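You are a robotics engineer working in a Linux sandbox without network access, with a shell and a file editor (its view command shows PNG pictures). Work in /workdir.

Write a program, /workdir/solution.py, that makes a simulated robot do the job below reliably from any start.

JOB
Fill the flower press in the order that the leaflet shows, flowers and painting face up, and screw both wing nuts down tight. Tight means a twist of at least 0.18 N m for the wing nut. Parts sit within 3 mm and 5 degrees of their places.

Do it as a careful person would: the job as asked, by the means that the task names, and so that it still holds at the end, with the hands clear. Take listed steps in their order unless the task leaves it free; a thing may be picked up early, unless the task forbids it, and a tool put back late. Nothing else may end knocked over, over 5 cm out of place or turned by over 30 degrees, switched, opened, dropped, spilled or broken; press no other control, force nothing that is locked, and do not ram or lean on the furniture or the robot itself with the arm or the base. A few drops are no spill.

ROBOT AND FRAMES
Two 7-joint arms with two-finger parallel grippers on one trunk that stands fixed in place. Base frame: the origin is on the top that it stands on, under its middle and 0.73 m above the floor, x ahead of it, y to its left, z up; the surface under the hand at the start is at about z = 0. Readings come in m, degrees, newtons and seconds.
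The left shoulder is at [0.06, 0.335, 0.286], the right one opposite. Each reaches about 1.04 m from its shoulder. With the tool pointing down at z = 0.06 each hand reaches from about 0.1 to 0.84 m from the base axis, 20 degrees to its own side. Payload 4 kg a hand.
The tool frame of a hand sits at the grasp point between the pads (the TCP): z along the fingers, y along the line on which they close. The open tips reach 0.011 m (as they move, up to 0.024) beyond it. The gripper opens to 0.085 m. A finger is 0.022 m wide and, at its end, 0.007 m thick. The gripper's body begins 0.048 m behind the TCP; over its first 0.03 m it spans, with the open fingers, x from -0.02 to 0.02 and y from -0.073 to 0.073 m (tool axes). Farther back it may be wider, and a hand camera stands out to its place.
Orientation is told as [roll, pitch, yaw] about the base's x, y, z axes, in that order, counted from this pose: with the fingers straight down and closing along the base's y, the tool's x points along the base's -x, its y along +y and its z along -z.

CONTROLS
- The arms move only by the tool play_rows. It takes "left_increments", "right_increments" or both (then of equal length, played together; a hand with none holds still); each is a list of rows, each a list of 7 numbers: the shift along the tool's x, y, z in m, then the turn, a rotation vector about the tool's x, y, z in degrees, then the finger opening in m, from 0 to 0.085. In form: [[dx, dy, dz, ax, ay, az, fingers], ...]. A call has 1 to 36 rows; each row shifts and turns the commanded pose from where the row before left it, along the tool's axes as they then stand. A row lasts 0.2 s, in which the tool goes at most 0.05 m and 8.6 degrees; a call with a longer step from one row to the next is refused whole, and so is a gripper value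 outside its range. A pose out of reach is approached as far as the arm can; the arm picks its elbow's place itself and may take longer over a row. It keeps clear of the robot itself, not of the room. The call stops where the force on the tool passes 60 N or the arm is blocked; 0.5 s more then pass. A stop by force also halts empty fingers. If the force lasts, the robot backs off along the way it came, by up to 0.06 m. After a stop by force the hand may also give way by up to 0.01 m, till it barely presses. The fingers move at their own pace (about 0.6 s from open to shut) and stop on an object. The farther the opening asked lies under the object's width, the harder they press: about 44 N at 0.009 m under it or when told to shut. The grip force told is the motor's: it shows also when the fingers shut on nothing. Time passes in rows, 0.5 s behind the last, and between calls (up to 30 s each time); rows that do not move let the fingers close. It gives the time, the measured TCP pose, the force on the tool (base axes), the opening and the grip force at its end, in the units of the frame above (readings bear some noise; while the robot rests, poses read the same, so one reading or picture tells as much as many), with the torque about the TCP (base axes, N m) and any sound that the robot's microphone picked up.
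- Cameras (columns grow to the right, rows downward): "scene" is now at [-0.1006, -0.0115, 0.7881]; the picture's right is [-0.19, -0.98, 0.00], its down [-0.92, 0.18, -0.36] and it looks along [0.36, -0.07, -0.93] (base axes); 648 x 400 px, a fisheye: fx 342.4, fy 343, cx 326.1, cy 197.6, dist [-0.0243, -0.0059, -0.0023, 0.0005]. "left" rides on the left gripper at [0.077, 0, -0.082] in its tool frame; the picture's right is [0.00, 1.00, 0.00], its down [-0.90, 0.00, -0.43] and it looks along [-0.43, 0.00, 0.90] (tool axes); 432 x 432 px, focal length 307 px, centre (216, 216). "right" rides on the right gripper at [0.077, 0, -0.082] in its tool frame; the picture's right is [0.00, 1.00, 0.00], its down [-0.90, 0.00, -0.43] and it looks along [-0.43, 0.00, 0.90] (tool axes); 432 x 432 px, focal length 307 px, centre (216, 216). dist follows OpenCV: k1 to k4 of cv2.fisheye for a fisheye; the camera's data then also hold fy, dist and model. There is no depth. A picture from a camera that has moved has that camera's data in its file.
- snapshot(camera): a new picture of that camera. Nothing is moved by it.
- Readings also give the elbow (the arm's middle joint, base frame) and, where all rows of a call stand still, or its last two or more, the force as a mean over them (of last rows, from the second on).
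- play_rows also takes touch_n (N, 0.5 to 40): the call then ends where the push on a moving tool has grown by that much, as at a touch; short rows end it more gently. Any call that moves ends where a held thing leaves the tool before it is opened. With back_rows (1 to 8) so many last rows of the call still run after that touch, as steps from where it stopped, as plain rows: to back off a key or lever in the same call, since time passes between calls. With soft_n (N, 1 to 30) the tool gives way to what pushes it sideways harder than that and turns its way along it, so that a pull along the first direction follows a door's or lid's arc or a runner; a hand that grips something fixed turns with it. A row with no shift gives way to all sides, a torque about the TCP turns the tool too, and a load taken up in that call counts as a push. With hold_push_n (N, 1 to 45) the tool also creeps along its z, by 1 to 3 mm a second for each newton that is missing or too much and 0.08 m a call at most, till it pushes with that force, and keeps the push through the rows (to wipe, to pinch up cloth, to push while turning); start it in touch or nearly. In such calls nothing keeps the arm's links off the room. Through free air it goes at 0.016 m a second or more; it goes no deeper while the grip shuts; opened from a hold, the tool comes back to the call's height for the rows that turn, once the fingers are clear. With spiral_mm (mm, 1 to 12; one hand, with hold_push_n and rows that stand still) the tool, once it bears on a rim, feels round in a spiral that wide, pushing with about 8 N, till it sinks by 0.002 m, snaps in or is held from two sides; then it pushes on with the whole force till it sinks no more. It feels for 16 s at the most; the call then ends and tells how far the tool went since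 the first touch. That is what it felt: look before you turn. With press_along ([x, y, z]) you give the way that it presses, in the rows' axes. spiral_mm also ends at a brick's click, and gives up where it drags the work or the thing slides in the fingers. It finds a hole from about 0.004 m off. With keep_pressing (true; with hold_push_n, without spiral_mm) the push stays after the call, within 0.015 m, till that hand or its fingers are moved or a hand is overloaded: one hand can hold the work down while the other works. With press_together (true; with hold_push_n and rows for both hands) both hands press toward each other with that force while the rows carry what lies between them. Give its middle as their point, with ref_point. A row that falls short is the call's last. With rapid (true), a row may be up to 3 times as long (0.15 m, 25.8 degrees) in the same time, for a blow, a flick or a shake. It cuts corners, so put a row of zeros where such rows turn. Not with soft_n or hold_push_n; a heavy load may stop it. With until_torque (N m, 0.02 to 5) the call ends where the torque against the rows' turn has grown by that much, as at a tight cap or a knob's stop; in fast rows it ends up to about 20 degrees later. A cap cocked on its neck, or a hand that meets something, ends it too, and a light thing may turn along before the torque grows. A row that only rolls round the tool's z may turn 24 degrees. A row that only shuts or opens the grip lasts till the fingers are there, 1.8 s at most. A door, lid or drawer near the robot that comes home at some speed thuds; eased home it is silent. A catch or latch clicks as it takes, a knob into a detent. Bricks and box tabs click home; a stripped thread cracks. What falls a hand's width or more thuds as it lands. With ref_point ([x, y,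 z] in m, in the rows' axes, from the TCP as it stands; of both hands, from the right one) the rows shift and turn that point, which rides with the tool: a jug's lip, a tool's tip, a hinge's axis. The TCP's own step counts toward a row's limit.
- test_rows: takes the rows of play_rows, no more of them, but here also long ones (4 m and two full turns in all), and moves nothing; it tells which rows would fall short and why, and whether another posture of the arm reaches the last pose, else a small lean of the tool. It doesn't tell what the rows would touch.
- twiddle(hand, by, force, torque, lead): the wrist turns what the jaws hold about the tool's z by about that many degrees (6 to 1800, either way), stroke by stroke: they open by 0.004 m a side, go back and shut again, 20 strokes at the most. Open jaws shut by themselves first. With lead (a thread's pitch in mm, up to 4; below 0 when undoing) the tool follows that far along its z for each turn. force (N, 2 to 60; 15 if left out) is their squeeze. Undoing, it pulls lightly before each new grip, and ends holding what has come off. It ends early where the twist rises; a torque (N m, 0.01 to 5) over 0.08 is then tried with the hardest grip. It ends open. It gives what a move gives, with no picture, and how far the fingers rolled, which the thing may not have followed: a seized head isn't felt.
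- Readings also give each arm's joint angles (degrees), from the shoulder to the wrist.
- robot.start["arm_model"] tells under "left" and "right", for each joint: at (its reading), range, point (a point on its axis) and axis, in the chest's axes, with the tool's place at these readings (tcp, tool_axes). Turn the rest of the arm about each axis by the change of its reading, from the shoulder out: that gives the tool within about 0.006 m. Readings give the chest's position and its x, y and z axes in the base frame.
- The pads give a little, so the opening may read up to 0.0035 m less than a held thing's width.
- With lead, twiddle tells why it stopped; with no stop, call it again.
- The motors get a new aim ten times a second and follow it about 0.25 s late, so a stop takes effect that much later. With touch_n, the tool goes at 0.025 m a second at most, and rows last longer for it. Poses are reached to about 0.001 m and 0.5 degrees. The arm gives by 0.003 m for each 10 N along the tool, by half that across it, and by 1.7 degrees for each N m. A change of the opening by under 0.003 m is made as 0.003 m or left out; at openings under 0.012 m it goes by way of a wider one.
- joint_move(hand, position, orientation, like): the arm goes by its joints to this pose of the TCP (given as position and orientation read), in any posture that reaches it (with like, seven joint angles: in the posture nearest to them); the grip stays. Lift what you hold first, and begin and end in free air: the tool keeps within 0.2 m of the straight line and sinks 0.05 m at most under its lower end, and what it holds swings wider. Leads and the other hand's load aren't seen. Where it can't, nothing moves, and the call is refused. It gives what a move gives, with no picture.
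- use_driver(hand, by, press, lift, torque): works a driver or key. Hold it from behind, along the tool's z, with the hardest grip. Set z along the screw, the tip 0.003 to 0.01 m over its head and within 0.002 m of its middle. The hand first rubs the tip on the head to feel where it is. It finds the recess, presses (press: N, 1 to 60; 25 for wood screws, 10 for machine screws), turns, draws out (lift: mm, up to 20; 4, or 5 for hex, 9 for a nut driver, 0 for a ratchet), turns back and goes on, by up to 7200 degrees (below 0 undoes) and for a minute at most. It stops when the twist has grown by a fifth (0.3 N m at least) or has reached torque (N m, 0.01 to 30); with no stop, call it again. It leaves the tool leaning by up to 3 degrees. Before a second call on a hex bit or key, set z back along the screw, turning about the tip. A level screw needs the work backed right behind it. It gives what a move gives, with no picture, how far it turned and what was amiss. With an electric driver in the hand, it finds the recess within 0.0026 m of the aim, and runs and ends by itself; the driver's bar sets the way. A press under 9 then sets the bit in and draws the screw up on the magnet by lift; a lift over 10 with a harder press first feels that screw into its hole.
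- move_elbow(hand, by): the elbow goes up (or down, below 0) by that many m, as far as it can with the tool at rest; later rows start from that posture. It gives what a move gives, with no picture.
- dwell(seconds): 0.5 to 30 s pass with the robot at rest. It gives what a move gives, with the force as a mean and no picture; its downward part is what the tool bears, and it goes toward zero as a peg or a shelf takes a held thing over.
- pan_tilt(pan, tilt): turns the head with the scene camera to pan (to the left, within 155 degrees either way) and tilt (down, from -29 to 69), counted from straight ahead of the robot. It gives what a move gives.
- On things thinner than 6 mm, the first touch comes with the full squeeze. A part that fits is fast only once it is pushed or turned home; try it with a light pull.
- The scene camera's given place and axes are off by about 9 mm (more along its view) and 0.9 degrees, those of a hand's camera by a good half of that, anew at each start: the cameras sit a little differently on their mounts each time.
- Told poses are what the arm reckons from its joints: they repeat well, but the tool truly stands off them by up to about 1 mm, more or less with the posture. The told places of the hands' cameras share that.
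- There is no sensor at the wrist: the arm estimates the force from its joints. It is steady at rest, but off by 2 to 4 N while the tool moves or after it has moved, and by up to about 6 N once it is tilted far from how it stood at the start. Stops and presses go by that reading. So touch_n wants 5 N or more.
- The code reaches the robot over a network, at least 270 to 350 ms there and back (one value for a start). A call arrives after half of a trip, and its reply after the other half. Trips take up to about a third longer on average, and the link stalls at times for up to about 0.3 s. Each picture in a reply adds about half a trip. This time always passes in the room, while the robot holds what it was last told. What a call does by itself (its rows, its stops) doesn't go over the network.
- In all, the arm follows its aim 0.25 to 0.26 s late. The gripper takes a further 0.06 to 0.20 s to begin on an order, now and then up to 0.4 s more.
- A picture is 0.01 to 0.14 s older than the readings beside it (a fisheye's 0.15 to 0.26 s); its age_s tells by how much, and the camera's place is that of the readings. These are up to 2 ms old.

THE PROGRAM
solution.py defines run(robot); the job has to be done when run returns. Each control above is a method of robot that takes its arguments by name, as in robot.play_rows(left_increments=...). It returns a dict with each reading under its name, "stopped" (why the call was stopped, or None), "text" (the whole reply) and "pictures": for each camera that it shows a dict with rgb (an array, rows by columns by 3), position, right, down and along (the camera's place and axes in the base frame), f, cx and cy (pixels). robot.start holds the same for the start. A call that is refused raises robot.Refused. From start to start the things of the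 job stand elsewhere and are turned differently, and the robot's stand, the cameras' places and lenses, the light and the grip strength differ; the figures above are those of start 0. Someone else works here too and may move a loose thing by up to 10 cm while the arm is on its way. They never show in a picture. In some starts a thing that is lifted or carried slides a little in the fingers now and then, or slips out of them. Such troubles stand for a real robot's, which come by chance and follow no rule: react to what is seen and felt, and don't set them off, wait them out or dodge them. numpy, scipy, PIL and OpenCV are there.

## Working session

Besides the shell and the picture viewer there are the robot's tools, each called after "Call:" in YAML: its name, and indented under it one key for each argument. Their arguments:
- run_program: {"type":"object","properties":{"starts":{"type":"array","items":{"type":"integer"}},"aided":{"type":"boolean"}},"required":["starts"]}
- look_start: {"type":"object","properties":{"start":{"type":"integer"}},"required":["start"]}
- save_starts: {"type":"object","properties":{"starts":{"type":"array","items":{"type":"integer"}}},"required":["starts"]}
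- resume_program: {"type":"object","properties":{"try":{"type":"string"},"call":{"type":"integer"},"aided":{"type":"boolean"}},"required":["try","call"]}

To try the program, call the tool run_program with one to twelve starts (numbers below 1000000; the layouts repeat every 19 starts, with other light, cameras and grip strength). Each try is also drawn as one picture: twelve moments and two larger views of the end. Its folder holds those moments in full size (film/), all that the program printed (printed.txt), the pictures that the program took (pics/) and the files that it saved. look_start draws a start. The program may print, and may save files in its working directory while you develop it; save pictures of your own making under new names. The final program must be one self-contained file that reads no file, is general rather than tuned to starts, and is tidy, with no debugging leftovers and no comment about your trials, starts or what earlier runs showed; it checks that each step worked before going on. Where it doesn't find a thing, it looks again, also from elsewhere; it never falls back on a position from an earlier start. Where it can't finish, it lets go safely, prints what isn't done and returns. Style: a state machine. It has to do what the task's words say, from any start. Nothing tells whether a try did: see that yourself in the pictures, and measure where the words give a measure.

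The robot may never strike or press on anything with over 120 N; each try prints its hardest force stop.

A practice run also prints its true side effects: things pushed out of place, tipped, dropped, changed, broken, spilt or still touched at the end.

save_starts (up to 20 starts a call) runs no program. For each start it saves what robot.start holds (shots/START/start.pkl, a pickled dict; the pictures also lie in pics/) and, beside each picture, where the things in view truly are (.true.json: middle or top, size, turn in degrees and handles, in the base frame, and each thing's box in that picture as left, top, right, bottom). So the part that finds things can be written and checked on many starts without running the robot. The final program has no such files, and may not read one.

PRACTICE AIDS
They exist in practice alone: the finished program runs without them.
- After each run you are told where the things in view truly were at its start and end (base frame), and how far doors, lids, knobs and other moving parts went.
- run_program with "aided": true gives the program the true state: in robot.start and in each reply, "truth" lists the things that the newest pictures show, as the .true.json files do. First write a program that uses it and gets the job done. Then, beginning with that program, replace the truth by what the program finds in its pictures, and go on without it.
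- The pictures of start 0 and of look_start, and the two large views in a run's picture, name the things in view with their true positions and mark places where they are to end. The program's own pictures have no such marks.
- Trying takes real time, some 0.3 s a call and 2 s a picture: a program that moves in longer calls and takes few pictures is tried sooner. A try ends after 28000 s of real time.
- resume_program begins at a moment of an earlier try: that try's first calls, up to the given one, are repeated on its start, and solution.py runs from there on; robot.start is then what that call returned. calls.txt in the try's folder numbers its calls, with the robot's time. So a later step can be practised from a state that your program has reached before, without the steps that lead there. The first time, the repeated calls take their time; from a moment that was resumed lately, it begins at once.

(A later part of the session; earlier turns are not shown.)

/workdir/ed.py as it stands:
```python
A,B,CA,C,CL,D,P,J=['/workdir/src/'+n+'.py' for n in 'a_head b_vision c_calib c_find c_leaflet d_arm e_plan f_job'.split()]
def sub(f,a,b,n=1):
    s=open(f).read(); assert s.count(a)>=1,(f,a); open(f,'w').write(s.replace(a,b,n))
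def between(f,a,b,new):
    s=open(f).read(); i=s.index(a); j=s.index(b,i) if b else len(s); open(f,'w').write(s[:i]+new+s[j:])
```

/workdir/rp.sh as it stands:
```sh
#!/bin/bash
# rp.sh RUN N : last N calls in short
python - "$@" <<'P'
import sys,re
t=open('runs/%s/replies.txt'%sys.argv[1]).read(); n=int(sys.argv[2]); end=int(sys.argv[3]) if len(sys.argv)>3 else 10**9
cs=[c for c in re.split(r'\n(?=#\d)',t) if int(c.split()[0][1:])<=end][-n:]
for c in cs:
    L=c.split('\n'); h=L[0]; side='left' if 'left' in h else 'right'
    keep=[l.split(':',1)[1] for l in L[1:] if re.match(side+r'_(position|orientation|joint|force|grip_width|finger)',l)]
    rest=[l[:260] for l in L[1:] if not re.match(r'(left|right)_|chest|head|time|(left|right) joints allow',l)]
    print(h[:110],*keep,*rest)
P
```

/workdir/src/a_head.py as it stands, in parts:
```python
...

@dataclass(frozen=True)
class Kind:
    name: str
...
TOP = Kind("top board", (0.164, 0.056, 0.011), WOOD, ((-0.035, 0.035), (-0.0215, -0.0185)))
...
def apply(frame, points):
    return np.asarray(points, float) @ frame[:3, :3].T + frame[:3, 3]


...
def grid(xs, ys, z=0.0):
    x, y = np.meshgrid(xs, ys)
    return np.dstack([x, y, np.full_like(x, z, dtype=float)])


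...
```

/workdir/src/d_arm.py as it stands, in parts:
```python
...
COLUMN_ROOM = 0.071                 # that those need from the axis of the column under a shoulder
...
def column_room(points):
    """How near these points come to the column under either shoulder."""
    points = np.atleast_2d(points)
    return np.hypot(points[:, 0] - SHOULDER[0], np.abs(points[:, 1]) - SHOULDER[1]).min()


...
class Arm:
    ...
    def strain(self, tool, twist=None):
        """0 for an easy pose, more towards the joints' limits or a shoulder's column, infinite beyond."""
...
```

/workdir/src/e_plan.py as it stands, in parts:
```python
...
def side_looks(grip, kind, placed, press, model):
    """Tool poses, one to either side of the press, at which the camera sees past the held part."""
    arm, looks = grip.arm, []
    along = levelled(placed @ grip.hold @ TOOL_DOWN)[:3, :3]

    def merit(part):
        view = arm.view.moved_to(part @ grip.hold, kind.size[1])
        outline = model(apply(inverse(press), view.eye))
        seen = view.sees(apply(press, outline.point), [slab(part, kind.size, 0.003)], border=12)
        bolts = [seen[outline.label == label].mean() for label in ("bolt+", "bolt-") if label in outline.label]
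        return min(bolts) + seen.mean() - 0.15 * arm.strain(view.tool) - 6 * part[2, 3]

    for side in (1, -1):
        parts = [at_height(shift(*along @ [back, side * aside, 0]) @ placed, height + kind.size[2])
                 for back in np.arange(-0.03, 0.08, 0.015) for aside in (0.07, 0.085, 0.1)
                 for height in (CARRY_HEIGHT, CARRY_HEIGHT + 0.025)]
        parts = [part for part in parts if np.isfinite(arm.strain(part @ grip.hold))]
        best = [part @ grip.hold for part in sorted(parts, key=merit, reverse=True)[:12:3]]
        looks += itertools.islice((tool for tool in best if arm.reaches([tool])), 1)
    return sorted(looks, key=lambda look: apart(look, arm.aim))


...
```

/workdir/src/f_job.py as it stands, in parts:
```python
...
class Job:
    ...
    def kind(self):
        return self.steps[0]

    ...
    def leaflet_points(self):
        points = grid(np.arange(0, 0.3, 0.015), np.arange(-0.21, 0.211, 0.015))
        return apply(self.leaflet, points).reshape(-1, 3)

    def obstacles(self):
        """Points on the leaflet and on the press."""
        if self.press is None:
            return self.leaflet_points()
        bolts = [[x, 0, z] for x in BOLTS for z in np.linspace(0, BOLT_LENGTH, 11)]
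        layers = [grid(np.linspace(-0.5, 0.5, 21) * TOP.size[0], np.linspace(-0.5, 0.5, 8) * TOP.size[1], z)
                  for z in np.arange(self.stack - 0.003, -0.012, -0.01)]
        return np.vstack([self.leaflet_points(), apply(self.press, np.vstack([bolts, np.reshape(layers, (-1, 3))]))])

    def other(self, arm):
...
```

```bash
cd /workdir; sed -n 260,710p src/f_job.py
```

```text
        if self.kind in RINGS:
            bolts = sorted(self.bare[self.kind], key=lambda x: column_room(apply(self.press, [x, 0, 0])))
            return [[shift(x) @ turn(yaw) for yaw in range(0, 360, 30)] for x in bolts]
        return [[turn(0)], [turn(180)]] if self.kind.mark else [[turn(0), turn(180)]]

    def plan(self):
        for targets in self.targets():
            for self.grip in self.grips(self.kind, self.part, targets)[:20]:
                taking, placing = self.part @ self.grip.hold, self.placed() @ self.grip.hold
                above = over_part(self.grip.arm, self.kind, self.part, self.grip.hold)
                if self.use(self.grip.arm).reaches([above, raised(taking, 0.07), taking, raised(taking, 0.09),
                                                    raised(placing, 0.09), placing]):
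                    return self.approach
        raise Trouble(f"no arm can take the {self.kind.name} to the press")

    # -- picking up

    def approach(self):
        arm, kind = self.grip.arm, self.kind
        arm.opening = kind.size[1] + 0.014
        self.failed_takes.append(self.part @ self.grip.hold)
        arm.travel(over_part(arm, kind, self.part, self.grip.hold), 0.12)
        fit = measure_part([arm.look()], kind, self.part, self.blinds())
        if fit is None or apart(fit.frame, self.part) > 0.008:
            self.failed_takes.pop()
            raise Trouble(f"the {kind.name} isn't where it was")
        if has_fallen(kind, self.part) and (aside := self.second_look(arm, fit.frame[:3, 3])):
            fit = measure_part([fit.matches[0].view, aside], kind, self.part, self.blinds()) or fit
        self.part = same_way(fit.frame, self.part)
        return self.take

    def take(self):
        arm, kind = self.grip.arm, self.kind
        width, taking = kind.size[1], self.part @ self.grip.hold
        from_above, fallen = arm.view, has_fallen(kind, self.part)
        arm.go(at_height(taking, arm.aim[2, 3]), raised(taking, 0.02))
        # The fingertips reach farther as they shut. Beside a fallen part they first feel for the floor.
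        growth = tip_reach(width) - tip_reach(arm.opening)
        if arm.feel(raised(taking, -growth - 0.002), pace=0.002) if fallen else arm.feel(taking):
            if arm.aim[2, 3] + growth > taking[2, 3] + 0.002:
                raise Trouble(f"a finger has met something beside the {kind.name}")
            arm.hop(at_height(taking, arm.aim[2, 3] + growth + 0.0002))
        if kind in RINGS:
            # A second view tells how deep the ring will sit in the fingers.
            fit = fit_outline([from_above, arm.look()], part_model(kind), self.part,
                              play(0.002, 0.002, 0.3, 0.3), (5, 3, 2, 2))
            if not shows_held(kind, fit):
                raise Trouble(f"the {kind.name} isn't between the fingers")
            self.part = fit.frame
        self.grip.hold = inverse(self.part) @ arm.aim
        arm.set_fingers(width - 0.004)
        if not (arm.grips() and -0.0045 < arm.reading("grip_width") - width < 0.003):
            raise Trouble(f"the fingers have missed the {kind.name}")
        arm.holding, self.failed_takes = True, []
        self.remember(kind, [], self.part[:3, 3])
        arm.go(raised(arm.aim, 0.008), pace=0.008)
        if arm.reading("finger_force") < 12:
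            arm.set_fingers(arm.opening - 0.004)
        return self.carry_ring if kind in RINGS else self.carry

    # -- putting on

    def measure_hold(self, view):
        """Measures how the part sits in the fingers; gives its frame."""
        guess = view.tool @ inverse(self.grip.hold)
        attempts = ((play(0.004, 0.003, 5, 2), (7, 4, 2.5, 2)), (play(0.015, 0.01, 15, 4), (30, 20, 12, 7, 4, 2.5, 2)))
        if self.kind in RINGS:
            attempts = ((play(0.002, 0.0003, 1, 0.3), (5, 3, 2, 2)), (play(0.005, 0.002, 10, 0.3), (14, 9, 5, 3, 2)))
        for slack, reaches in attempts:
            fit = fit_outline([view], part_model(self.kind), guess, slack, reaches)
            if shows_held(self.kind, fit):
                self.grip.hold = inverse(fit.frame) @ view.tool
                return fit.frame
        raise Trouble(f"the {self.kind.name} can't be made out in the fingers")

    def measure_press(self, views):
        """Measures the base anew; tells whether it was found near where it stood."""
        guess = at_height(levelled(self.press), BASE.size[2])
        model = press_model(self.stack, self.bare[NUT])
        attempts = ((play(0.002, 0.001, 0.1, 1), (4, 2.5, 2, 2)), (play(0.005, 0.002, 0.25, 3), (9, 6, 3.5, 2.5, 2)))
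        fits = [max((fit_outline([view], model, guess, *attempt) for attempt in attempts),
                    key=lambda fit: fit.support()[1]) for view in views]
        frames = [fit.frame for fit in fits if shows_press(fit)]
        if frames:
            self.press = nudged(frames[0], step_between(frames[0], frames[-1]) / 2)
        return bool(frames)

    def carry(self):
        """Brings the part beside the press, where one picture shows both, on either side."""
        arm, views = self.grip.arm, []
        for tool in side_looks(self.grip, self.kind, self.placed(), self.press,
                               press_model(self.stack, self.bare[NUT])):
            arm.travel(tool, tool[2, 3])
            views.append(arm.look())
            views[-1].blinds.append(slab(self.measure_hold(views[-1]), self.kind.size, 0.002))
        if not self.measure_press(views):
            raise PressMoved()
        return self.line_up

    def ring_way(self):
        """Settles how a held washer or nut is turned on its bolt; gives two poses for looking at the bolt."""
        arm, x, options = self.grip.arm, self.grip.bolt, []
        for yaw in range(0, 360, 30):
            target = shift(x) @ turn(yaw)
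            placing = self.placed(target=target) @ self.grip.hold
            effort = arm.strain(placing) + abs(arm.twist(placing) - arm.twist(arm.aim)) / 500
            carried = at_height(self.placed(target=target), CARRY_HEIGHT) @ self.grip.hold
            options += [(effort + cost, target, [*looks, raised(placing, 0.03), placing])
                        for cost, looks in bolt_looks(arm, carried, apply(self.press, [x, 0, BOLT_LENGTH]))
                        if np.isfinite(effort + cost)]
        for _, self.grip.target, way in sorted(options, key=lambda option: option[0])[:40:2]:
            if arm.reaches(way):
                return way[:2]
        raise Trouble("the bolt can't be looked at")

    def carry_ring(self):
        """Brings a washer or nut to the press and measures its bolt's tip from two sides."""
        arm, x = self.grip.arm, self.grip.bolt
        views = []
        for look in self.ring_way():
            arm.travel(look, look[2, 3])
            views.append(arm.look())
            views[-1].blinds.append(slab(self.measure_hold(views[-1]), self.kind.size, 0.002))
        board = measure_board(views, [raised(self.press, self.stack)])
        foot = None if board is None else measure_bolt(views, board @ shift(x, 0, -self.stack), self.stack)
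        if foot is None:
            raise PressMoved()
        self.press = foot @ shift(-x)
        return self.line_up

    def miss(self, held, wanted):
        """How far the held part's holes are off their places, seen from above."""
        holes = [[x, 0, -self.kind.size[2]] for x in ((0,) if self.kind in RINGS else BOLTS)]
        return np.linalg.norm((apply(held, holes) - apply(wanted, holes))[:, :2], axis=1).max()

    def line_up(self):
        arm = self.grip.arm
        over = at_height(self.placed(), self.press[2, 3] + BOLT_LENGTH + 0.004 + self.kind.size[2])
        arm.go(raised(over @ self.grip.hold, 0.015), over @ self.grip.hold)
        for _ in range(6):
            held = self.measure_hold(arm.look())
            if self.miss(held, over) < (0.00045 if self.kind in RINGS else 0.0006) and slope(held) < 1.5:
                break
            arm.hop(nudged(arm.aim, 0.7 * step_between(arm.aim, over @ self.grip.hold)))
        return self.set_nut if self.kind is NUT else self.thread

    @property
    def release_height(self):
        """The tool's height at which the fingertips are just above the stack."""
        return (self.placed() @ self.grip.hold)[2, 3] + tips_below(self.kind, self.grip.hold) + 0.001

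    def thread(self):
        """Lowers the part over the bolts' tips, and sees that they haven't pushed it askew."""
        arm, hold = self.grip.arm, self.grip.hold
        touched = arm.feel(at_height(arm.aim, max(self.release_height, arm.aim[2, 3] - self.kind.size[2] - 0.008)))
        self.measure_hold(arm.look())
        moved = step_between(inverse(hold), inverse(self.grip.hold))
        if touched or np.linalg.norm(moved[3:5]) > np.radians(2) or abs(moved[2]) > 0.002:
            raise Trouble(f"the {self.kind.name} has met a bolt's tip")
        return self.lay_down

    def lay_down(self):
        arm, kind = self.grip.arm, self.kind
        goal = at_height(arm.aim, self.release_height)
        if arm.feel(goal) and arm.aim[2, 3] > goal[2, 3] + 0.004:
            raise Trouble(f"the {kind.name} sticks on the bolts")
        arm.set_fingers(kind.size[1] + 0.014)
        arm.go(raised(arm.aim, 0.09))
        return self.check_place

    def check_place(self):
        if not lies_on_press(self.grip.arm.look(), self.kind, self.placed(), self.press):
            raise Lost(f"the {self.kind.name} isn't seen in its place")
        return self.note_placed

    def note_placed(self):
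        if self.kind is WASHER:
            self.bare[WASHER].remove(self.grip.bolt)
        else:
            self.layers.append(self.kind)
        self.steps.pop(0)
        return self.next_step

    def set_nut(self):
        """Lowers the nut till the bolt, which enters its bore a little way, bears it."""
        arm = self.grip.arm
        touched = arm.feel(raised(arm.aim, -0.013))
        self.part = self.measure_hold(arm.look())
        if self.part[2, 3] > self.press[2, 3] + NUT_SEAT + 0.002:
            raise Trouble("the nut doesn't go onto the bolt")
        if not touched and measure_board([arm.view], [raised(self.press, self.stack)]) is None:
            raise PressMoved()
        return self.make_room

    def make_room(self):
        """Slides the press lengthwise by the nut, if a column is too near for turning it, and lets go."""
        arm, start = self.grip.arm, self.grip.arm.aim
        shifts = [shift(*-np.sign(self.grip.bolt) * by * self.press[:3, 0]) for by in np.arange(0, 0.041, 0.005)]
        if column_room(self.part[:3, 3]) < TURNING_ROOM - 0.005:
            best = max(shifts, key=lambda move: min(TURNING_ROOM, column_room((move @ self.part)[:3, 3])))
            arm.feel(best @ start)
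            self.press = shift(*(arm.aim - start)[:2, 3]) @ self.press
        arm.set_fingers(NUT.size[1] + 0.014)
        arm.rise(arm.aim[2, 3] + 0.04)
        return self.note_seated

    def note_seated(self):
        self.bare[NUT].remove(self.grip.bolt)
        self.on_bolt = shift(self.grip.bolt, 0, NUT_SEAT) @ turn(heading(self.part) - heading(self.press))
        self.turning = None
        return self.plan_turning

    # -- screwing down

    @property
    def nut(self):
        """The frame of the nut that is being screwed down."""
        return self.press @ self.on_bolt

    @property
    def bolt(self):
        return self.on_bolt[0, 3]

    @property
    def gap(self):
        """How high that nut stands above its washer."""
        return self.on_bolt[2, 3] - NUT.size[2] - WASHER.size[2] - self.stack

    def stops(self, arm):
        """Ways for this arm to go and stand as a stop for the press, with their costs; the best first."""
        far_nut = circle_edge((-self.bolt, 0, BOLT_LENGTH + 0.008), NUT.size[1] / 2, FACE_EDGE, "").point
        obstacles = np.vstack([self.leaflet_points(), swept_by_hand(self.nut), apply(self.press, far_nut)])
        poses = stop_poses(arm, raised(self.press, self.stack), self.bolt, obstacles)
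        for cost, tool in sorted(poses, key=lambda option: option[0]):
            way = [raised(tool, 0.03) @ shift(z=-0.08), raised(tool, 0.03), tool]
            if all(clearance(each, 0, obstacles) > 0.005 for each in arm.path(way, 0.03, arm.parking)):
                yield cost, way

    def plan_turning(self):
        """Chooses an arm, and a half turn that it can make over the nut, and goes there."""
        stop_cost = {arm: next((cost for cost, _ in self.stops(self.other(arm))), 4) for arm in self.arms}
        options = [option for arm in self.arms for option in sweeps(arm, self.nut, self.leaflet_points())]
        for _, turning, tools in sorted(options, key=lambda option: option[0] + stop_cost[option[1].arm]):
            arm = self.use(turning.arm)
            if arm.reaches([at_height(tools[0], 0.13), *tools]):
                arm.opening = WING_OPENING
                arm.travel(raised(tools[0], OVER_WINGS), 0.13)
                self.turning = turning
                self.roll_to(0)
                if np.linalg.norm(arm.reading("elbow")[:2] - MAST) < 0.14:
                    arm.raise_elbow()
                return self.inspect_nut
        raise Trouble("no arm can turn the nut")

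    @property
    def stroke_left(self):
        return (heading(self.turning.arm.aim @ TOOL_DOWN) - self.turning.end + 90) % 360 - 90

    def rolling(self, first, last):
        """Tool poses above the wings, from so many degrees before a stroke's end to so many."""
        return [over_nut(self.nut, self.turning.end + back, OVER_WINGS)
                for back in np.linspace(first, last, int(abs(last - first) / 40) + 2)]

    def roll_to(self, back, *then):
        self.turning.arm.go(*self.rolling(self.stroke_left, back)[1:], *then)

    def inspect_nut(self):
        """Measures the nut and the press from two sides, before and after rolling the hand back."""
        arm, bolt = self.turning.arm, self.bolt
        views = [arm.look()]
        self.roll_to(min(180, self.turning.span))
        views.append(arm.look())
        for view in views:
            view.blinds += hand_boxes(self.other(arm).aim, 0)
        nut = measure_nut(views, self.nut)
        foot = self.press @ shift(bolt) if nut is None else upright_at(nut, self.press)
        board = measure_board(views, [foot @ turn(yaw) @ shift(-bolt, 0, self.stack) for yaw in range(16, -44, -4)])
        if board is None:
            raise PressMoved()
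        self.on_bolt = self.on_bolt @ turn(heading(self.press) - heading(board))
        self.press = at_height(board if nut is None else upright_at(nut, board) @ shift(-bolt), BASE.size[2])
        if self.turning.tight:
            return self.leave_nut
        return self.steady_press if self.turning.way_out is None else self.pinch_wings

    def steady_press(self):
        """Stands the other hand's fingers beside the far end of the press, if it can get there."""
        arm = self.other(self.turning.arm)
        self.turning.way_out = []
        reached = (way for _, way in itertools.islice(self.stops(arm), 16) if arm.reaches(way))
        for way in itertools.islice(reached, 3):
            arm.set_fingers(0)
            self.turning.way_out = way[1::-1]
            arm.go(*way[:2])
            if not arm.feel(way[2]) and self.turning.arm.reaches(self.rolling(self.turning.span, 0)):
                break
            self.withdraw_stop()
        return self.pinch_wings

    def pinch_wings(self):
        """Takes the wings just above the hub and the bolt's tip, which will bear the fingertips.

        Where the hand can't roll back far enough, the shutting fingers bring the wings round.
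        """
        arm, end = self.turning.arm, self.turning.end
        self.turning.stroke = 10 + (heading(self.nut) + 90 - end - 10) % 180
        back = min(self.turning.span, self.turning.stroke)
        above = 0.002 + max(0.0, self.press[2, 3] + BOLT_LENGTH - self.nut[2, 3])
        self.roll_to(back, over_nut(self.nut, end + back, above))
        arm.set_fingers(0)
        if arm.reading("grip_width") < 0.001 and self.gap > 0.005:
            self.bare[NUT].append(self.bolt)
            self.on_bolt = None
            raise Lost("the nut has come off its bolt")
        if not 0.001 <= arm.reading("grip_width") < 0.008:
            raise Trouble("the fingers have missed the nut's wings")
        return self.tighten if self.gap < 0.0014 else self.run_down

    def turn_nut(self, angle, push):
        """Rolls the hand on and reckons how far the nut has come round and down; gives the torque."""
        try:
            return self.turning.arm.roll(angle, push)
        finally:
            turned, self.turning.stroke = self.turning.stroke - self.stroke_left, self.stroke_left
            self.on_bolt = self.on_bolt @ turn(-turned) @ shift(z=-THREAD_PITCH * turned / 360)

    def run_down(self):
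        """One stroke with the nut well above its washer."""
        self.turn_nut(0, RUNNING_PUSH)
        for step in [self.stroke_left / 2] * 2:
            self.idle_torques.append(self.turn_nut(step, RUNNING_PUSH))
        return self.end_stroke

    def tighten(self):
        """One stroke in steps, till the torque is there. Without a stop, a firm push holds the press."""
        push, torques = RUNNING_PUSH if self.turning.way_out else HOLDING_PUSH, []
        idle = np.clip(np.mean(self.idle_torques), 0.0, 0.15)
        self.turn_nut(0, push)
        for _ in range(20):
            left = self.stroke_left
            torques.append(self.turn_nut(min(10 if max(torques[-2:], default=1) > 0.17 else 20, left), push) - idle)
            self.turning.tight = self.gap < 0.001 and (torques[-1] > 2 * TIGHT or sum(torques[-3:]) > 3 * TIGHT)
            if self.turning.tight or not 3 < self.stroke_left < left - 3:
                break
        if max(torques[-2:]) > 0.17:
            self.turning.arm.roll(-6, push)     # lets the fingers' pads unwind
        return self.end_stroke

    def end_stroke(self):
        """Lets go of the nut. Where the arm got no farther, later strokes are to end there."""
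        arm, turning, left = self.turning.arm, self.turning, self.stroke_left
        arm.roll(0, 2)
        pried = np.clip((arm.reading("grip_width") - 0.003) / (2 * FINGER_HALF_WIDTH), 0, 1)
        self.on_bolt = self.on_bolt @ turn(np.degrees(np.arcsin(pried)))
        arm.set_fingers(WING_OPENING)
        self.roll_to(left)
        if turning.tight:
            return self.inspect_nut
        if self.gap < -0.004:
            self.troubles = TRIES_PER_STEP
            raise Trouble("the nut doesn't get tight")
        if left > 10:
            turning.end, turning.span = turning.end + left, turning.span - left
        if turning.span < 120:
            raise Trouble("the strokes have become too short")
        self.troubles = max(0, self.troubles - 1)
        return self.inspect_nut

    def leave_nut(self):
        self.withdraw_stop()
        self.on_bolt, self.turning = None, None
        self.steps.pop(0)
        return self.next_step

    def withdraw_stop(self):
        if self.turning and self.turning.way_out:
            arm, way = self.other(self.turning.arm), self.turning.way_out
            self.turning.way_out = []
            arm.play(arm.path(way, 0.035))
            arm.park()

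    # -- troubles

    def recover(self):
        """Brings the hands up into free air and chooses how to go on."""
        if isinstance(self.trouble, Lost):
            arm = self.turning.arm if self.turning else self.grip.arm
            self.lost_at = at_height(arm.aim @ inverse(self.grip.hold), 0.02)[:3, 3]
        self.withdraw_stop()
        for arm in self.arms:
            if not arm.parked:
                arm.holding = arm.holding and arm.grips()
                if not arm.holding:
                    arm.set_fingers(max(arm.opening, arm.reading("grip_width") + 0.012))
                arm.rise(0.15)
        if self.troubles >= TRIES_PER_STEP or not isinstance(self.trouble, (PressMoved, Lost)):
            return self.go_on
        return self.survey_press

    def survey_press(self):
        """Finds the press anew, and sees whether a lost part lies in its place after all."""
        top, lost = (self.layers or [BASE])[-1], isinstance(self.trouble, Lost)
        tops = [(top, self.stack)]
        if lost and self.kind not in RINGS:
            tops.append((self.kind, self.stack + self.kind.size[2]))
        for aside in ROUND_ABOUT[:1] if lost else ROUND_ABOUT:
            arm = self.look_at(self.press[:3, 3] + [*aside, self.stack], 0.22 if lost else 0.3)
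            frames = [spot_press(arm.view, *each, self.bare[NUT], self.blinds()) for each in tops if arm]
            frames = [frame for frame in frames if frame is not None]
            if frames:
                self.press = same_way(frames[0], self.press)
                break
        if lost and arm and self.kind is not NUT and lies_on_press(arm.view, self.kind, self.placed(), self.press):
            return self.note_placed
        return self.go_on

    def go_on(self):
        giving_up = self.troubles >= TRIES_PER_STEP
        if any(arm.holding for arm in self.arms):
            self.use(self.grip.arm)
            if giving_up or (self.kind not in RINGS and self.troubles == 3):
                return self.put_back
            return self.carry_ring if self.kind in RINGS else self.carry
        if giving_up:
            return self.finish
        if self.press is None:
            return self.calibrate_cameras if self.steps else self.read_leaflet
        if self.on_bolt is None:
            return self.find_part
        return self.leave_nut if self.turning and self.turning.tight else self.plan_turning

    def put_back(self):
        """Lays the held part down where it was found."""
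        arm = self.grip.arm
        options = [levelled(self.origin) @ turn(yaw) @ self.grip.hold for yaw in (0, 180)]
        goal = min(options, key=arm.strain)
        if np.isfinite(arm.strain(goal)):
            arm.travel(raised(goal, 0.03), CARRY_HEIGHT + 0.03)
        arm.feel(at_height(arm.aim, (shift(z=self.kind.size[2]) @ self.grip.hold)[2, 3]))
        self.lost_at = (arm.aim @ inverse(self.grip.hold))[:3, 3]
        arm.set_fingers(self.kind.size[1] + 0.014)
        arm.go(raised(arm.aim, 0.1))
        return self.go_on

    def finish(self):
        for arm in self.arms:
            arm.park()


def run(robot):
    Job(robot).run()
```

```bash
cd /workdir; python - <<'E'
from ed import *
sub(P,"""        parts = [part for part in parts if np.isfinite(arm.strain(part @ grip.hold))]
""","""        parts = [part for part in parts if np.isfinite(arm.strain(part @ grip.hold))
                 and column_room(apply(part, face_points(kind.size))) > COLUMN_ROOM]
""")
sub(A,'''@dataclass
class Box:''','''def face_points(size, z=0.0):
    """Points all over a flat part's face, in its frame."""
    return grid(np.linspace(-0.5, 0.5, 21) * size[0], np.linspace(-0.5, 0.5, 8) * size[1], z).reshape(-1, 3)


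@dataclass
class Box:''')
sub(J,"""        layers = [grid(np.linspace(-0.5, 0.5, 21) * TOP.size[0], np.linspace(-0.5, 0.5, 8) * TOP.size[1], z)
                  for z in np.arange(self.stack - 0.003, -0.012, -0.01)]
        return np.vstack([self.leaflet_points(), apply(self.press, np.vstack([bolts, np.reshape(layers, (-1, 3))]))])
""","""        layers = [face_points(TOP.size, z) for z in np.arange(self.stack - 0.003, -0.012, -0.01)]
        return np.vstack([self.leaflet_points(), apply(self.press, np.vstack([bolts, *layers]))])
""")
E
grep -n "face_points" src/*.py; ./rp.sh 041_start16 4 278; grep -n "find_press\|carry " runs/041_start16/notes.txt | cut -c1-160
```

```text
src/a_head.py:139:def face_points(size, z=0.0):
src/e_plan.py:118:                 and column_room(apply(part, face_points(kind.size))) > COLUMN_ROOM]
src/f_job.py:70:        layers = [face_points(TOP.size, z) for z in np.arange(self.stack - 0.003, -0.012, -0.01)]
#274 carry play_rows {'right_increments': 16}  [0.2001, 0.1473, 0.1526]  [0.3, 8.1, -157.1]  [0.1, -0.4, 0.1]  0.0559  18.9  [105.9, 36.5, 44.6, 96.2, -23.8, 52.6, -31.8]
#276 carry play_rows {'right_increments': 7}  [0.1827, 0.3052, 0.125]  [0.3, 7.5, -156.2]  [1.4, -7.6, -0.5]  0.0564  18.9  [98.6, 55.9, 40.2, 59.7, -28.2, 69.2, -41.2]
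#277 carry play_rows {'right_increments': 3}  [0.1828, 0.3052, 0.125]  [0.4, 7.5, -156.2]  [1.4, -7.9, 0.0]  0.0564  19.1  [98.6, 55.9, 40.2, 59.7, -28.2, 69.2, -41.3] right hand out of reach, approached as far as the arm can: row 1 (row 1: the arm would meet the other arm; short by 0.004 m and 1.0 degrees)
#278 recover play_rows {'right_increments': 1}  [0.1826, 0.3051, 0.1267]  [0.4, 7.7, -156.3]  [1.3, -7.3, -2.2]  0.0564  19.8  [98.7, 55.8, 40.3, 59.6, -28.0, 69.3, -41.5] right hand out of reach, approached as far as the arm can: row 1 (row 1: the arm would meet the other arm; short by 0.022 m and 0.0 degrees)
3:100 c38 find_press [12:14] 
8:131 c56 carry [16:18] [210.6 244.3  16.2] y22.8 s0.1 hold [ 8.4 -0.  12.2] y-0.1 s24.0
17:181 c85 carry [24:25] [210.5 244.3  16. ] y22.9 s0.0 hold [ 7.  -0.1 10.8] y179.8 s16.2
26:226 c112 carry [30:32] [210.7 244.2  15.7] y22.7 s0.0 hold [ 8.6  0.1 11.5] y-0.1 s24.1
35:279 c142 carry [39:41] [210.5 244.2  16. ] y22.9 s0.0 hold [ 3.  -0.   9.6] y-180.0 s8.4
44:323 c170 carry [47:49] [210.2 244.3  15.5] y22.8 s0.0 hold [10.4 -0.2 12.6] y-179.4 s27.9
53:374 c199 carry [55:57] [210.5 244.1  15.8] y23.0 s0.0 hold [ 3.5 -0.2  9. ] y179.8 s8.4
62:419 c227 carry [63:65] [210.8 244.2  15.9] y22.7 s0.1 hold [ 8.9 -0.3 11.5] y0.1 s24.1
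71:468 c253 carry [70:72] [210.6 244.   15.7] y22.9 s0.1 hold [ 3.4 -0.3  9. ] y-179.7 s8.7
81:503 c277 carry [77:78] [210.6 244.   15.7] y22.9 s0.1 hold [-3.2  0.1 11. ] y0.1 s7.9
84:512 c286 carry [78:80] [210.6 244.1  15.8] y22.8 s0.0 hold [-2.8  0.2 11.1] y-1.3 s8.4
```

```bash
cd /workdir; cat src/b_vision.py
```

```text
# ---------------------------------------------------------------- pictures

def log_colour(rgb):
    logs = np.log(np.maximum(rgb, 0) + 4.0)
    green = logs[..., 1]
    return np.stack([logs[..., 0] - green, logs[..., 2] - green, green], -1)


class View:
    """A picture, the camera that took it and what is known to stand in its way."""

    def __init__(self, picture, mount=np.zeros(7), opening=None, table=None):
        self.image = np.asarray(picture["rgb"], np.float32)
        axes = np.stack([picture["right"], picture["down"], picture["along"]], 1)
        self.told = pose(Rotation.from_matrix(axes).as_matrix(), picture["position"])
        self.told_focal = np.array([picture["f"], picture.get("fy", picture["f"])])
        self.centre = np.array([picture["cx"], picture["cy"]])
        self.fisheye = picture.get("dist")
        self.remount(mount)
        self.tool = self.told @ inverse(CAMERA_IN_TOOL)
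        self.blinds = [] if opening is None else finger_boxes(self.tool, opening)
        self.table = self.table_colour() if table is None else table

    def remount(self, mount):
        """Corrects the told camera: shift, rotation vector and change of focal length."""
        self.camera = nudged(self.told, mount)
        self.eye = self.camera[:3, 3]
        self.focal = self.told_focal * (1 + mount[6])

    def moved_to(self, tool, opening):
        """What a hand's camera would have in view from there."""
        view = copy.copy(self)
        view.camera = tool @ inverse(self.tool) @ self.camera
        view.eye, view.tool, view.blinds = view.camera[:3, 3], tool, finger_boxes(tool, opening)
        return view

    def table_colour(self):
        colours = log_colour(self.image[::3, ::3]).reshape(-1, 3)
        green = (colours[:, 0] < -0.06) & (colours[:, 1] < 0.05) & (colours[:, 2] > 4.0)
        return np.median(colours[green] if green.any() else colours, 0)

    def project(self, points):
        local = (points - self.eye) @ self.camera[:3, :3]
        across, depth = local[..., :2], np.maximum(local[..., 2:], 1e-4)
        if self.fisheye is None:
            return self.centre + self.focal * across / depth
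        angle = np.arctan2(np.linalg.norm(across, axis=-1, keepdims=True), depth)
        angle = angle * (1 + sum(k * angle ** (2 * i + 2) for i, k in enumerate(self.fisheye)))
        return self.centre + self.focal * angle * unit(across)

    def sample(self, pixels):
        flat = np.clip(pixels, -9, 9999).astype(np.float32).reshape(pixels.shape[0], -1, 2)
        colours = cv2.remap(self.image, flat, None, cv2.INTER_CUBIC, borderMode=cv2.BORDER_REPLICATE)
        return colours.reshape(*pixels.shape[:-1], 3)

    def colours(self, points):
        """Tint and log brightness at these points, against the table's."""
        return log_colour(self.sample(self.project(points))) - self.table

    def sees(self, points, blinds=(), border=3):
        pixels = self.project(points)
        limit = np.array(self.image.shape[1::-1]) - 1 - border
        seen = ((pixels > border) & (pixels < limit)).all(-1)
        for box in (*self.blinds, *blinds):
            seen[seen] = ~box.hides(points[seen], self.eye)
        return seen


def likeness(colours, tint, spread=0.11):
    """1 where the colours have this tint, falling to 0 away from it."""
    off = (colours[..., :2] - tint) / [spread, 1.3 * spread]
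    return 1 / (1 + (off ** 2).sum(-1) ** 3)


# ---------------------------------------------------------------- outlines

FACE_EDGE, WOOD_EDGE, METAL_EDGE, RIM_EDGE = range(4)


@dataclass
class Outline:
    """Points on a part's edges, in its frame. The points of one edge share a label."""
    point: np.ndarray
    tangent: np.ndarray
    outward: np.ndarray
    style: np.ndarray
    label: np.ndarray

    @staticmethod
    def of(point, tangent, outward, style, label):
        spread = lambda value: np.broadcast_to(np.asarray(value, float), point.shape)
        return Outline(point, spread(tangent), spread(outward),
                       np.full(len(point), style), np.full(len(point), label, "U8"))

    @staticmethod
    def join(outlines):
        return Outline(*map(np.concatenate, zip(*(vars(each).values() for each in outlines))))

    def only(self, chosen):
        return Outline(*(values[chosen] for values in vars(self).values()))


def sign_of(number):
    return "-" if number < 0 else "+"


def line_edge(start, end, spacing, outward, style, label, eye=None, radius=0.0):
    """A straight edge; with a radius, the silhouette of a rod round it."""
    start, end = np.asarray(start, float), np.asarray(end, float)
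    points = np.linspace(start, end, max(2, int(np.linalg.norm(end - start) / spacing) + 1))
    if radius:
        normal = unit(np.cross(end - start, eye - start))
        outward = normal * np.sign(normal @ outward)
        points = points + radius * outward
    return Outline.of(points, unit(end - start), outward, style, label)


def circle_edge(centre, radius, style, label, hole=False, angles=np.arange(0, 360, 15)):
    angles = np.radians(angles)
    radial = np.stack([np.cos(angles), np.sin(angles), 0 * angles], 1)
    return Outline.of(centre + radius * radial, np.cross(UP, radial), -radial if hole else radial,
                      style, label)


def slab_outline(kind, eye):
    """The rim of a sheet's face, or the silhouette of a board."""
    half, rounding = np.array([*kind.size[:2], 0]) / 2, kind.rounding
    edges = []
    for axis, sign in itertools.product((0, 1), (-1, 1)):
        outward, along = sign * np.eye(3)[axis], np.eye(3)[1 - axis]
        middle = outward * (half[axis] - rounding) - UP * rounding
        if kind.rounding and eye @ outward > half[axis]:
            middle[2] = rounding + kind.feet - kind.size[2]
        reach = along * (half[1 - axis] - 0.004)
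        edges.append(line_edge(middle - reach, middle + reach, 0.003, outward,
                               WOOD_EDGE if kind.rounding else FACE_EDGE,
                               ("end", "side")[axis] + sign_of(sign), eye, rounding))
    return edges


def bolt_outline(x, bottom, eye):
    """The silhouette of the bolt at x on the base, from the height bottom up."""
    label, shoulder = "bolt" + sign_of(x), BOLT_LENGTH - BOLT_CHAMFER
    away = np.array([x - eye[0], -eye[1], 0.0])
    edges = [line_edge((x, 0, bottom), (x, 0, shoulder - 0.0005), 0.0015, side * np.cross(UP, away),
                       METAL_EDGE, label, eye, BOLT_RADIUS) for side in (-1, 1)]
    angles = np.arange(-75, 76, 15)
    steep = np.linalg.norm(away) * np.cos(np.radians(angles)) < eye[2] - BOLT_LENGTH
    angles = angles + np.degrees(np.arctan2(away[1], away[0]))
    return edges + [
        circle_edge((x, 0, shoulder), BOLT_RADIUS, METAL_EDGE, label, angles=angles[steep]),
        circle_edge((x, 0, BOLT_LENGTH), BOLT_RADIUS - BOLT_CHAMFER, METAL_EDGE, label,
                    angles=angles[~steep])]


def bolt_boxes(base):
    reach = BOLT_RADIUS + 0.0008
    return [Box(base, (x - reach, -reach, 0), (x + reach, reach, BOLT_LENGTH + 0.0008))
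            for x in BOLTS]


def press_model(stack=0.0, bare=BOLTS):
    """The base's silhouette and its bare bolts, under a stack of this height."""
    blinds = bolt_boxes(np.eye(4)) + [slab(shift(x, 0, BOLT_LENGTH + 0.01), (0.034, 0.034, 0.022))
                                      for x in BOLTS if x not in bare]
    if stack:
        blinds.append(slab(shift(z=stack), (*PAD.size[:2], stack), 0.0015))
    if stack > 0.035:
        blinds.append(slab(shift(z=stack), TOP.size, 0.0015))

    def model(eye):
        outline = Outline.join(slab_outline(BASE, eye))
        outline = outline.only(~np.any([box.hides(outline.point, eye) for box in blinds], 0))
        return Outline.join([outline] + [edge for x in bare for edge in bolt_outline(x, stack + 0.004, eye)])
    return model


def board_outline(eye):
    """The rim of the top board on the press, but for an end that has only wood behind it."""
    return Outline.join([edge for edge in slab_outline(TOP, eye) if eye[0] * edge.outward[0, 0] < TOP.size[0] / 2])


def part_model(kind):
    """Gives the edges of a part that an eye (in the part's frame) can see."""
    def block(eye):
        outline = Outline.join(slab_outline(kind, eye))
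        pegs = [Box(shift(x), low, high) for x in (-PEG_X, PEG_X)
                for low, high in (((-0.011, -0.011, 0.008), (0.011, 0.011, 0.014)),
                                  ((-0.017, -0.004, 0.014), (0.017, 0.004, 0.028)))]
        return outline.only(~np.any([box.hides(outline.point, eye) for box in pegs], 0))

    def ring(eye):
        angles = np.arange(0, 360, 10)
        outline = Outline.join([circle_edge((0, 0, 0), kind.size[0] / 2, FACE_EDGE, "rim", angles=angles),
                                circle_edge((0, 0, 0), kind.bore, FACE_EDGE, "bore", hole=True)])
        wings = [Box(side, low, high) for side in (turn(90), turn(270)) if kind is NUT
                 for low, high in (((0.0055, -0.002, -0.001), (0.0165, 0.002, 0.004)),
                                   ((0.008, -0.002, 0.004), (0.0165, 0.002, 0.01)))]
        return outline.only(~np.any([box.hides(outline.point, eye) for box in wings], 0)) if wings else outline

    def layer(eye):
        return Outline.join(slab_outline(kind, eye) + [
            circle_edge((x, 0, 0), kind.bore, FACE_EDGE, "hole" + sign_of(x), hole=True) for x in BOLTS])

    return {BASE: press_model(), BLOCK: block, WASHER: ring, NUT: ring}.get(kind, layer)


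# ---------------------------------------------------------------- fitting outlines

@dataclass
class Match:
    """Where the points of an outline were found in a view."""
    view: View
    outline: Outline
    pixel: np.ndarray
    normal: np.ndarray
    found: np.ndarray

    def misses(self, frame):
        """Pixels between each projected point and the edge found for it."""
        projected = self.view.project(apply(frame, self.outline.point))
        return ((projected - self.pixel) * self.normal).sum(1)


def match_edges(view, model, frame, reach, blinds=()):
    """Searches across each visible edge point, reach pixels to either side."""
    outline = model(apply(inverse(frame), view.eye))
    outline = outline.only(view.sees(apply(frame, outline.point), blinds, border=4))
    if not len(outline.point):
        return None
    pixel = view.project(apply(frame, outline.point))
    along = unit(view.project(apply(frame, outline.point + 1e-4 * outline.tangent)) - pixel)
    normal = along[:, ::-1] * [1, -1]
    outward = view.project(apply(frame, outline.point + 1e-4 * outline.outward)) - pixel
    normal *= np.sign((outward * normal).sum(1, keepdims=True))

    offsets = np.arange(-reach - 1, reach + 1.01, 0.5)
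    profile = view.sample(pixel[:, None, None] + offsets[:, None, None] * normal[:, None, None]
                          + np.array([[-0.8], [0.0], [0.8]]) * along[:, None, None]).mean(2)
    change = np.linalg.norm(profile[:, 2:] - profile[:, :-2], axis=2)
    redness = 250 * (profile[..., 0] - profile[..., 1]) / (profile[..., 0] + profile[..., 1] + 30)
    wooden = outline.style == WOOD_EDGE
    change[wooden] = (redness[:, :-2] - redness[:, 2:])[wooden]

    middle = change[:, 1:-1]
    peaks = ((middle >= change[:, :-2]) & (middle > change[:, 2:])
             & (middle > np.maximum(4.0, 0.4 * middle.max(1, keepdims=True))))
    best = (peaks * middle * np.exp(-0.5 * (offsets[2:-2] / reach) ** 2)).argmax(1)
    if reach < 4:
        # Of edges close together, a face ends at the innermost and metal at the outermost.
        best = np.where(outline.style == FACE_EDGE, peaks.argmax(1), best)
        best = np.where(outline.style == METAL_EDGE,
                        peaks.shape[1] - 1 - peaks[:, ::-1].argmax(1), best)
    before, at, after = (change[np.arange(len(best)), best + i] for i in range(3))
    offset = offsets[best + 2] + np.clip(
        0.25 * (before - after) / np.minimum(before - 2 * at + after, -1e-6), -0.5, 0.5)
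    return Match(view, outline, pixel + offset[:, None] * normal, normal, peaks.any(1))


@dataclass
class Fit:
    frame: np.ndarray
    matches: list

    def hits(self, match):
        return match.found & (abs(match.misses(self.frame)) < 0.9)

    def support(self, label=""):
        """How many points of these edges are in view, and the share of them that was found."""
        hits = [hit for match in self.matches
                for hit in self.hits(match)[np.char.startswith(match.outline.label, label)]]
        return len(hits), (np.mean(hits) if hits else 0.0)

    def shows(self, label, points=8, share=0.5):
        count, found = self.support(label)
        return count >= points and found >= share


def play(across, height, tilt, yaw):
    """How far a pose may be off its guess: m across and in height, degrees of tilt and yaw."""
    return np.r_[across, across, height, np.radians([tilt, tilt, yaw])]


def fit_outline(views, model, guess, slack, reaches=(9, 6, 3.5, 2.5, 2), blinds=(), start=None):
    """The pose near guess at which the model's edges lie on those of the pictures."""
    frame, matches = guess if start is None else start, []
    for reach in reaches:
        matches = [match for view in views
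                   if (match := match_edges(view, model, frame, reach, blinds))]
        if not matches:
            break
        found = np.concatenate([match.found for match in matches])
        misses = lambda at: np.concatenate([match.misses(at) for match in matches])[found]
        slopes = np.stack([misses(nudged(frame, 1e-5 * axis)) - misses(frame)
                           for axis in np.eye(6)], 1) / 1e-5
        scale = 0.25 * reach
        for _ in range(4):
            miss = misses(frame)
            weighted = slopes.T / (1 + (miss / scale) ** 2) / (2 * scale) ** 2
            pull = weighted @ miss + step_between(guess, frame) / slack ** 2
            frame = nudged(frame, -np.linalg.solve(weighted @ slopes + np.diag(slack ** -2.0), pull))
    return Fit(frame, matches)
```

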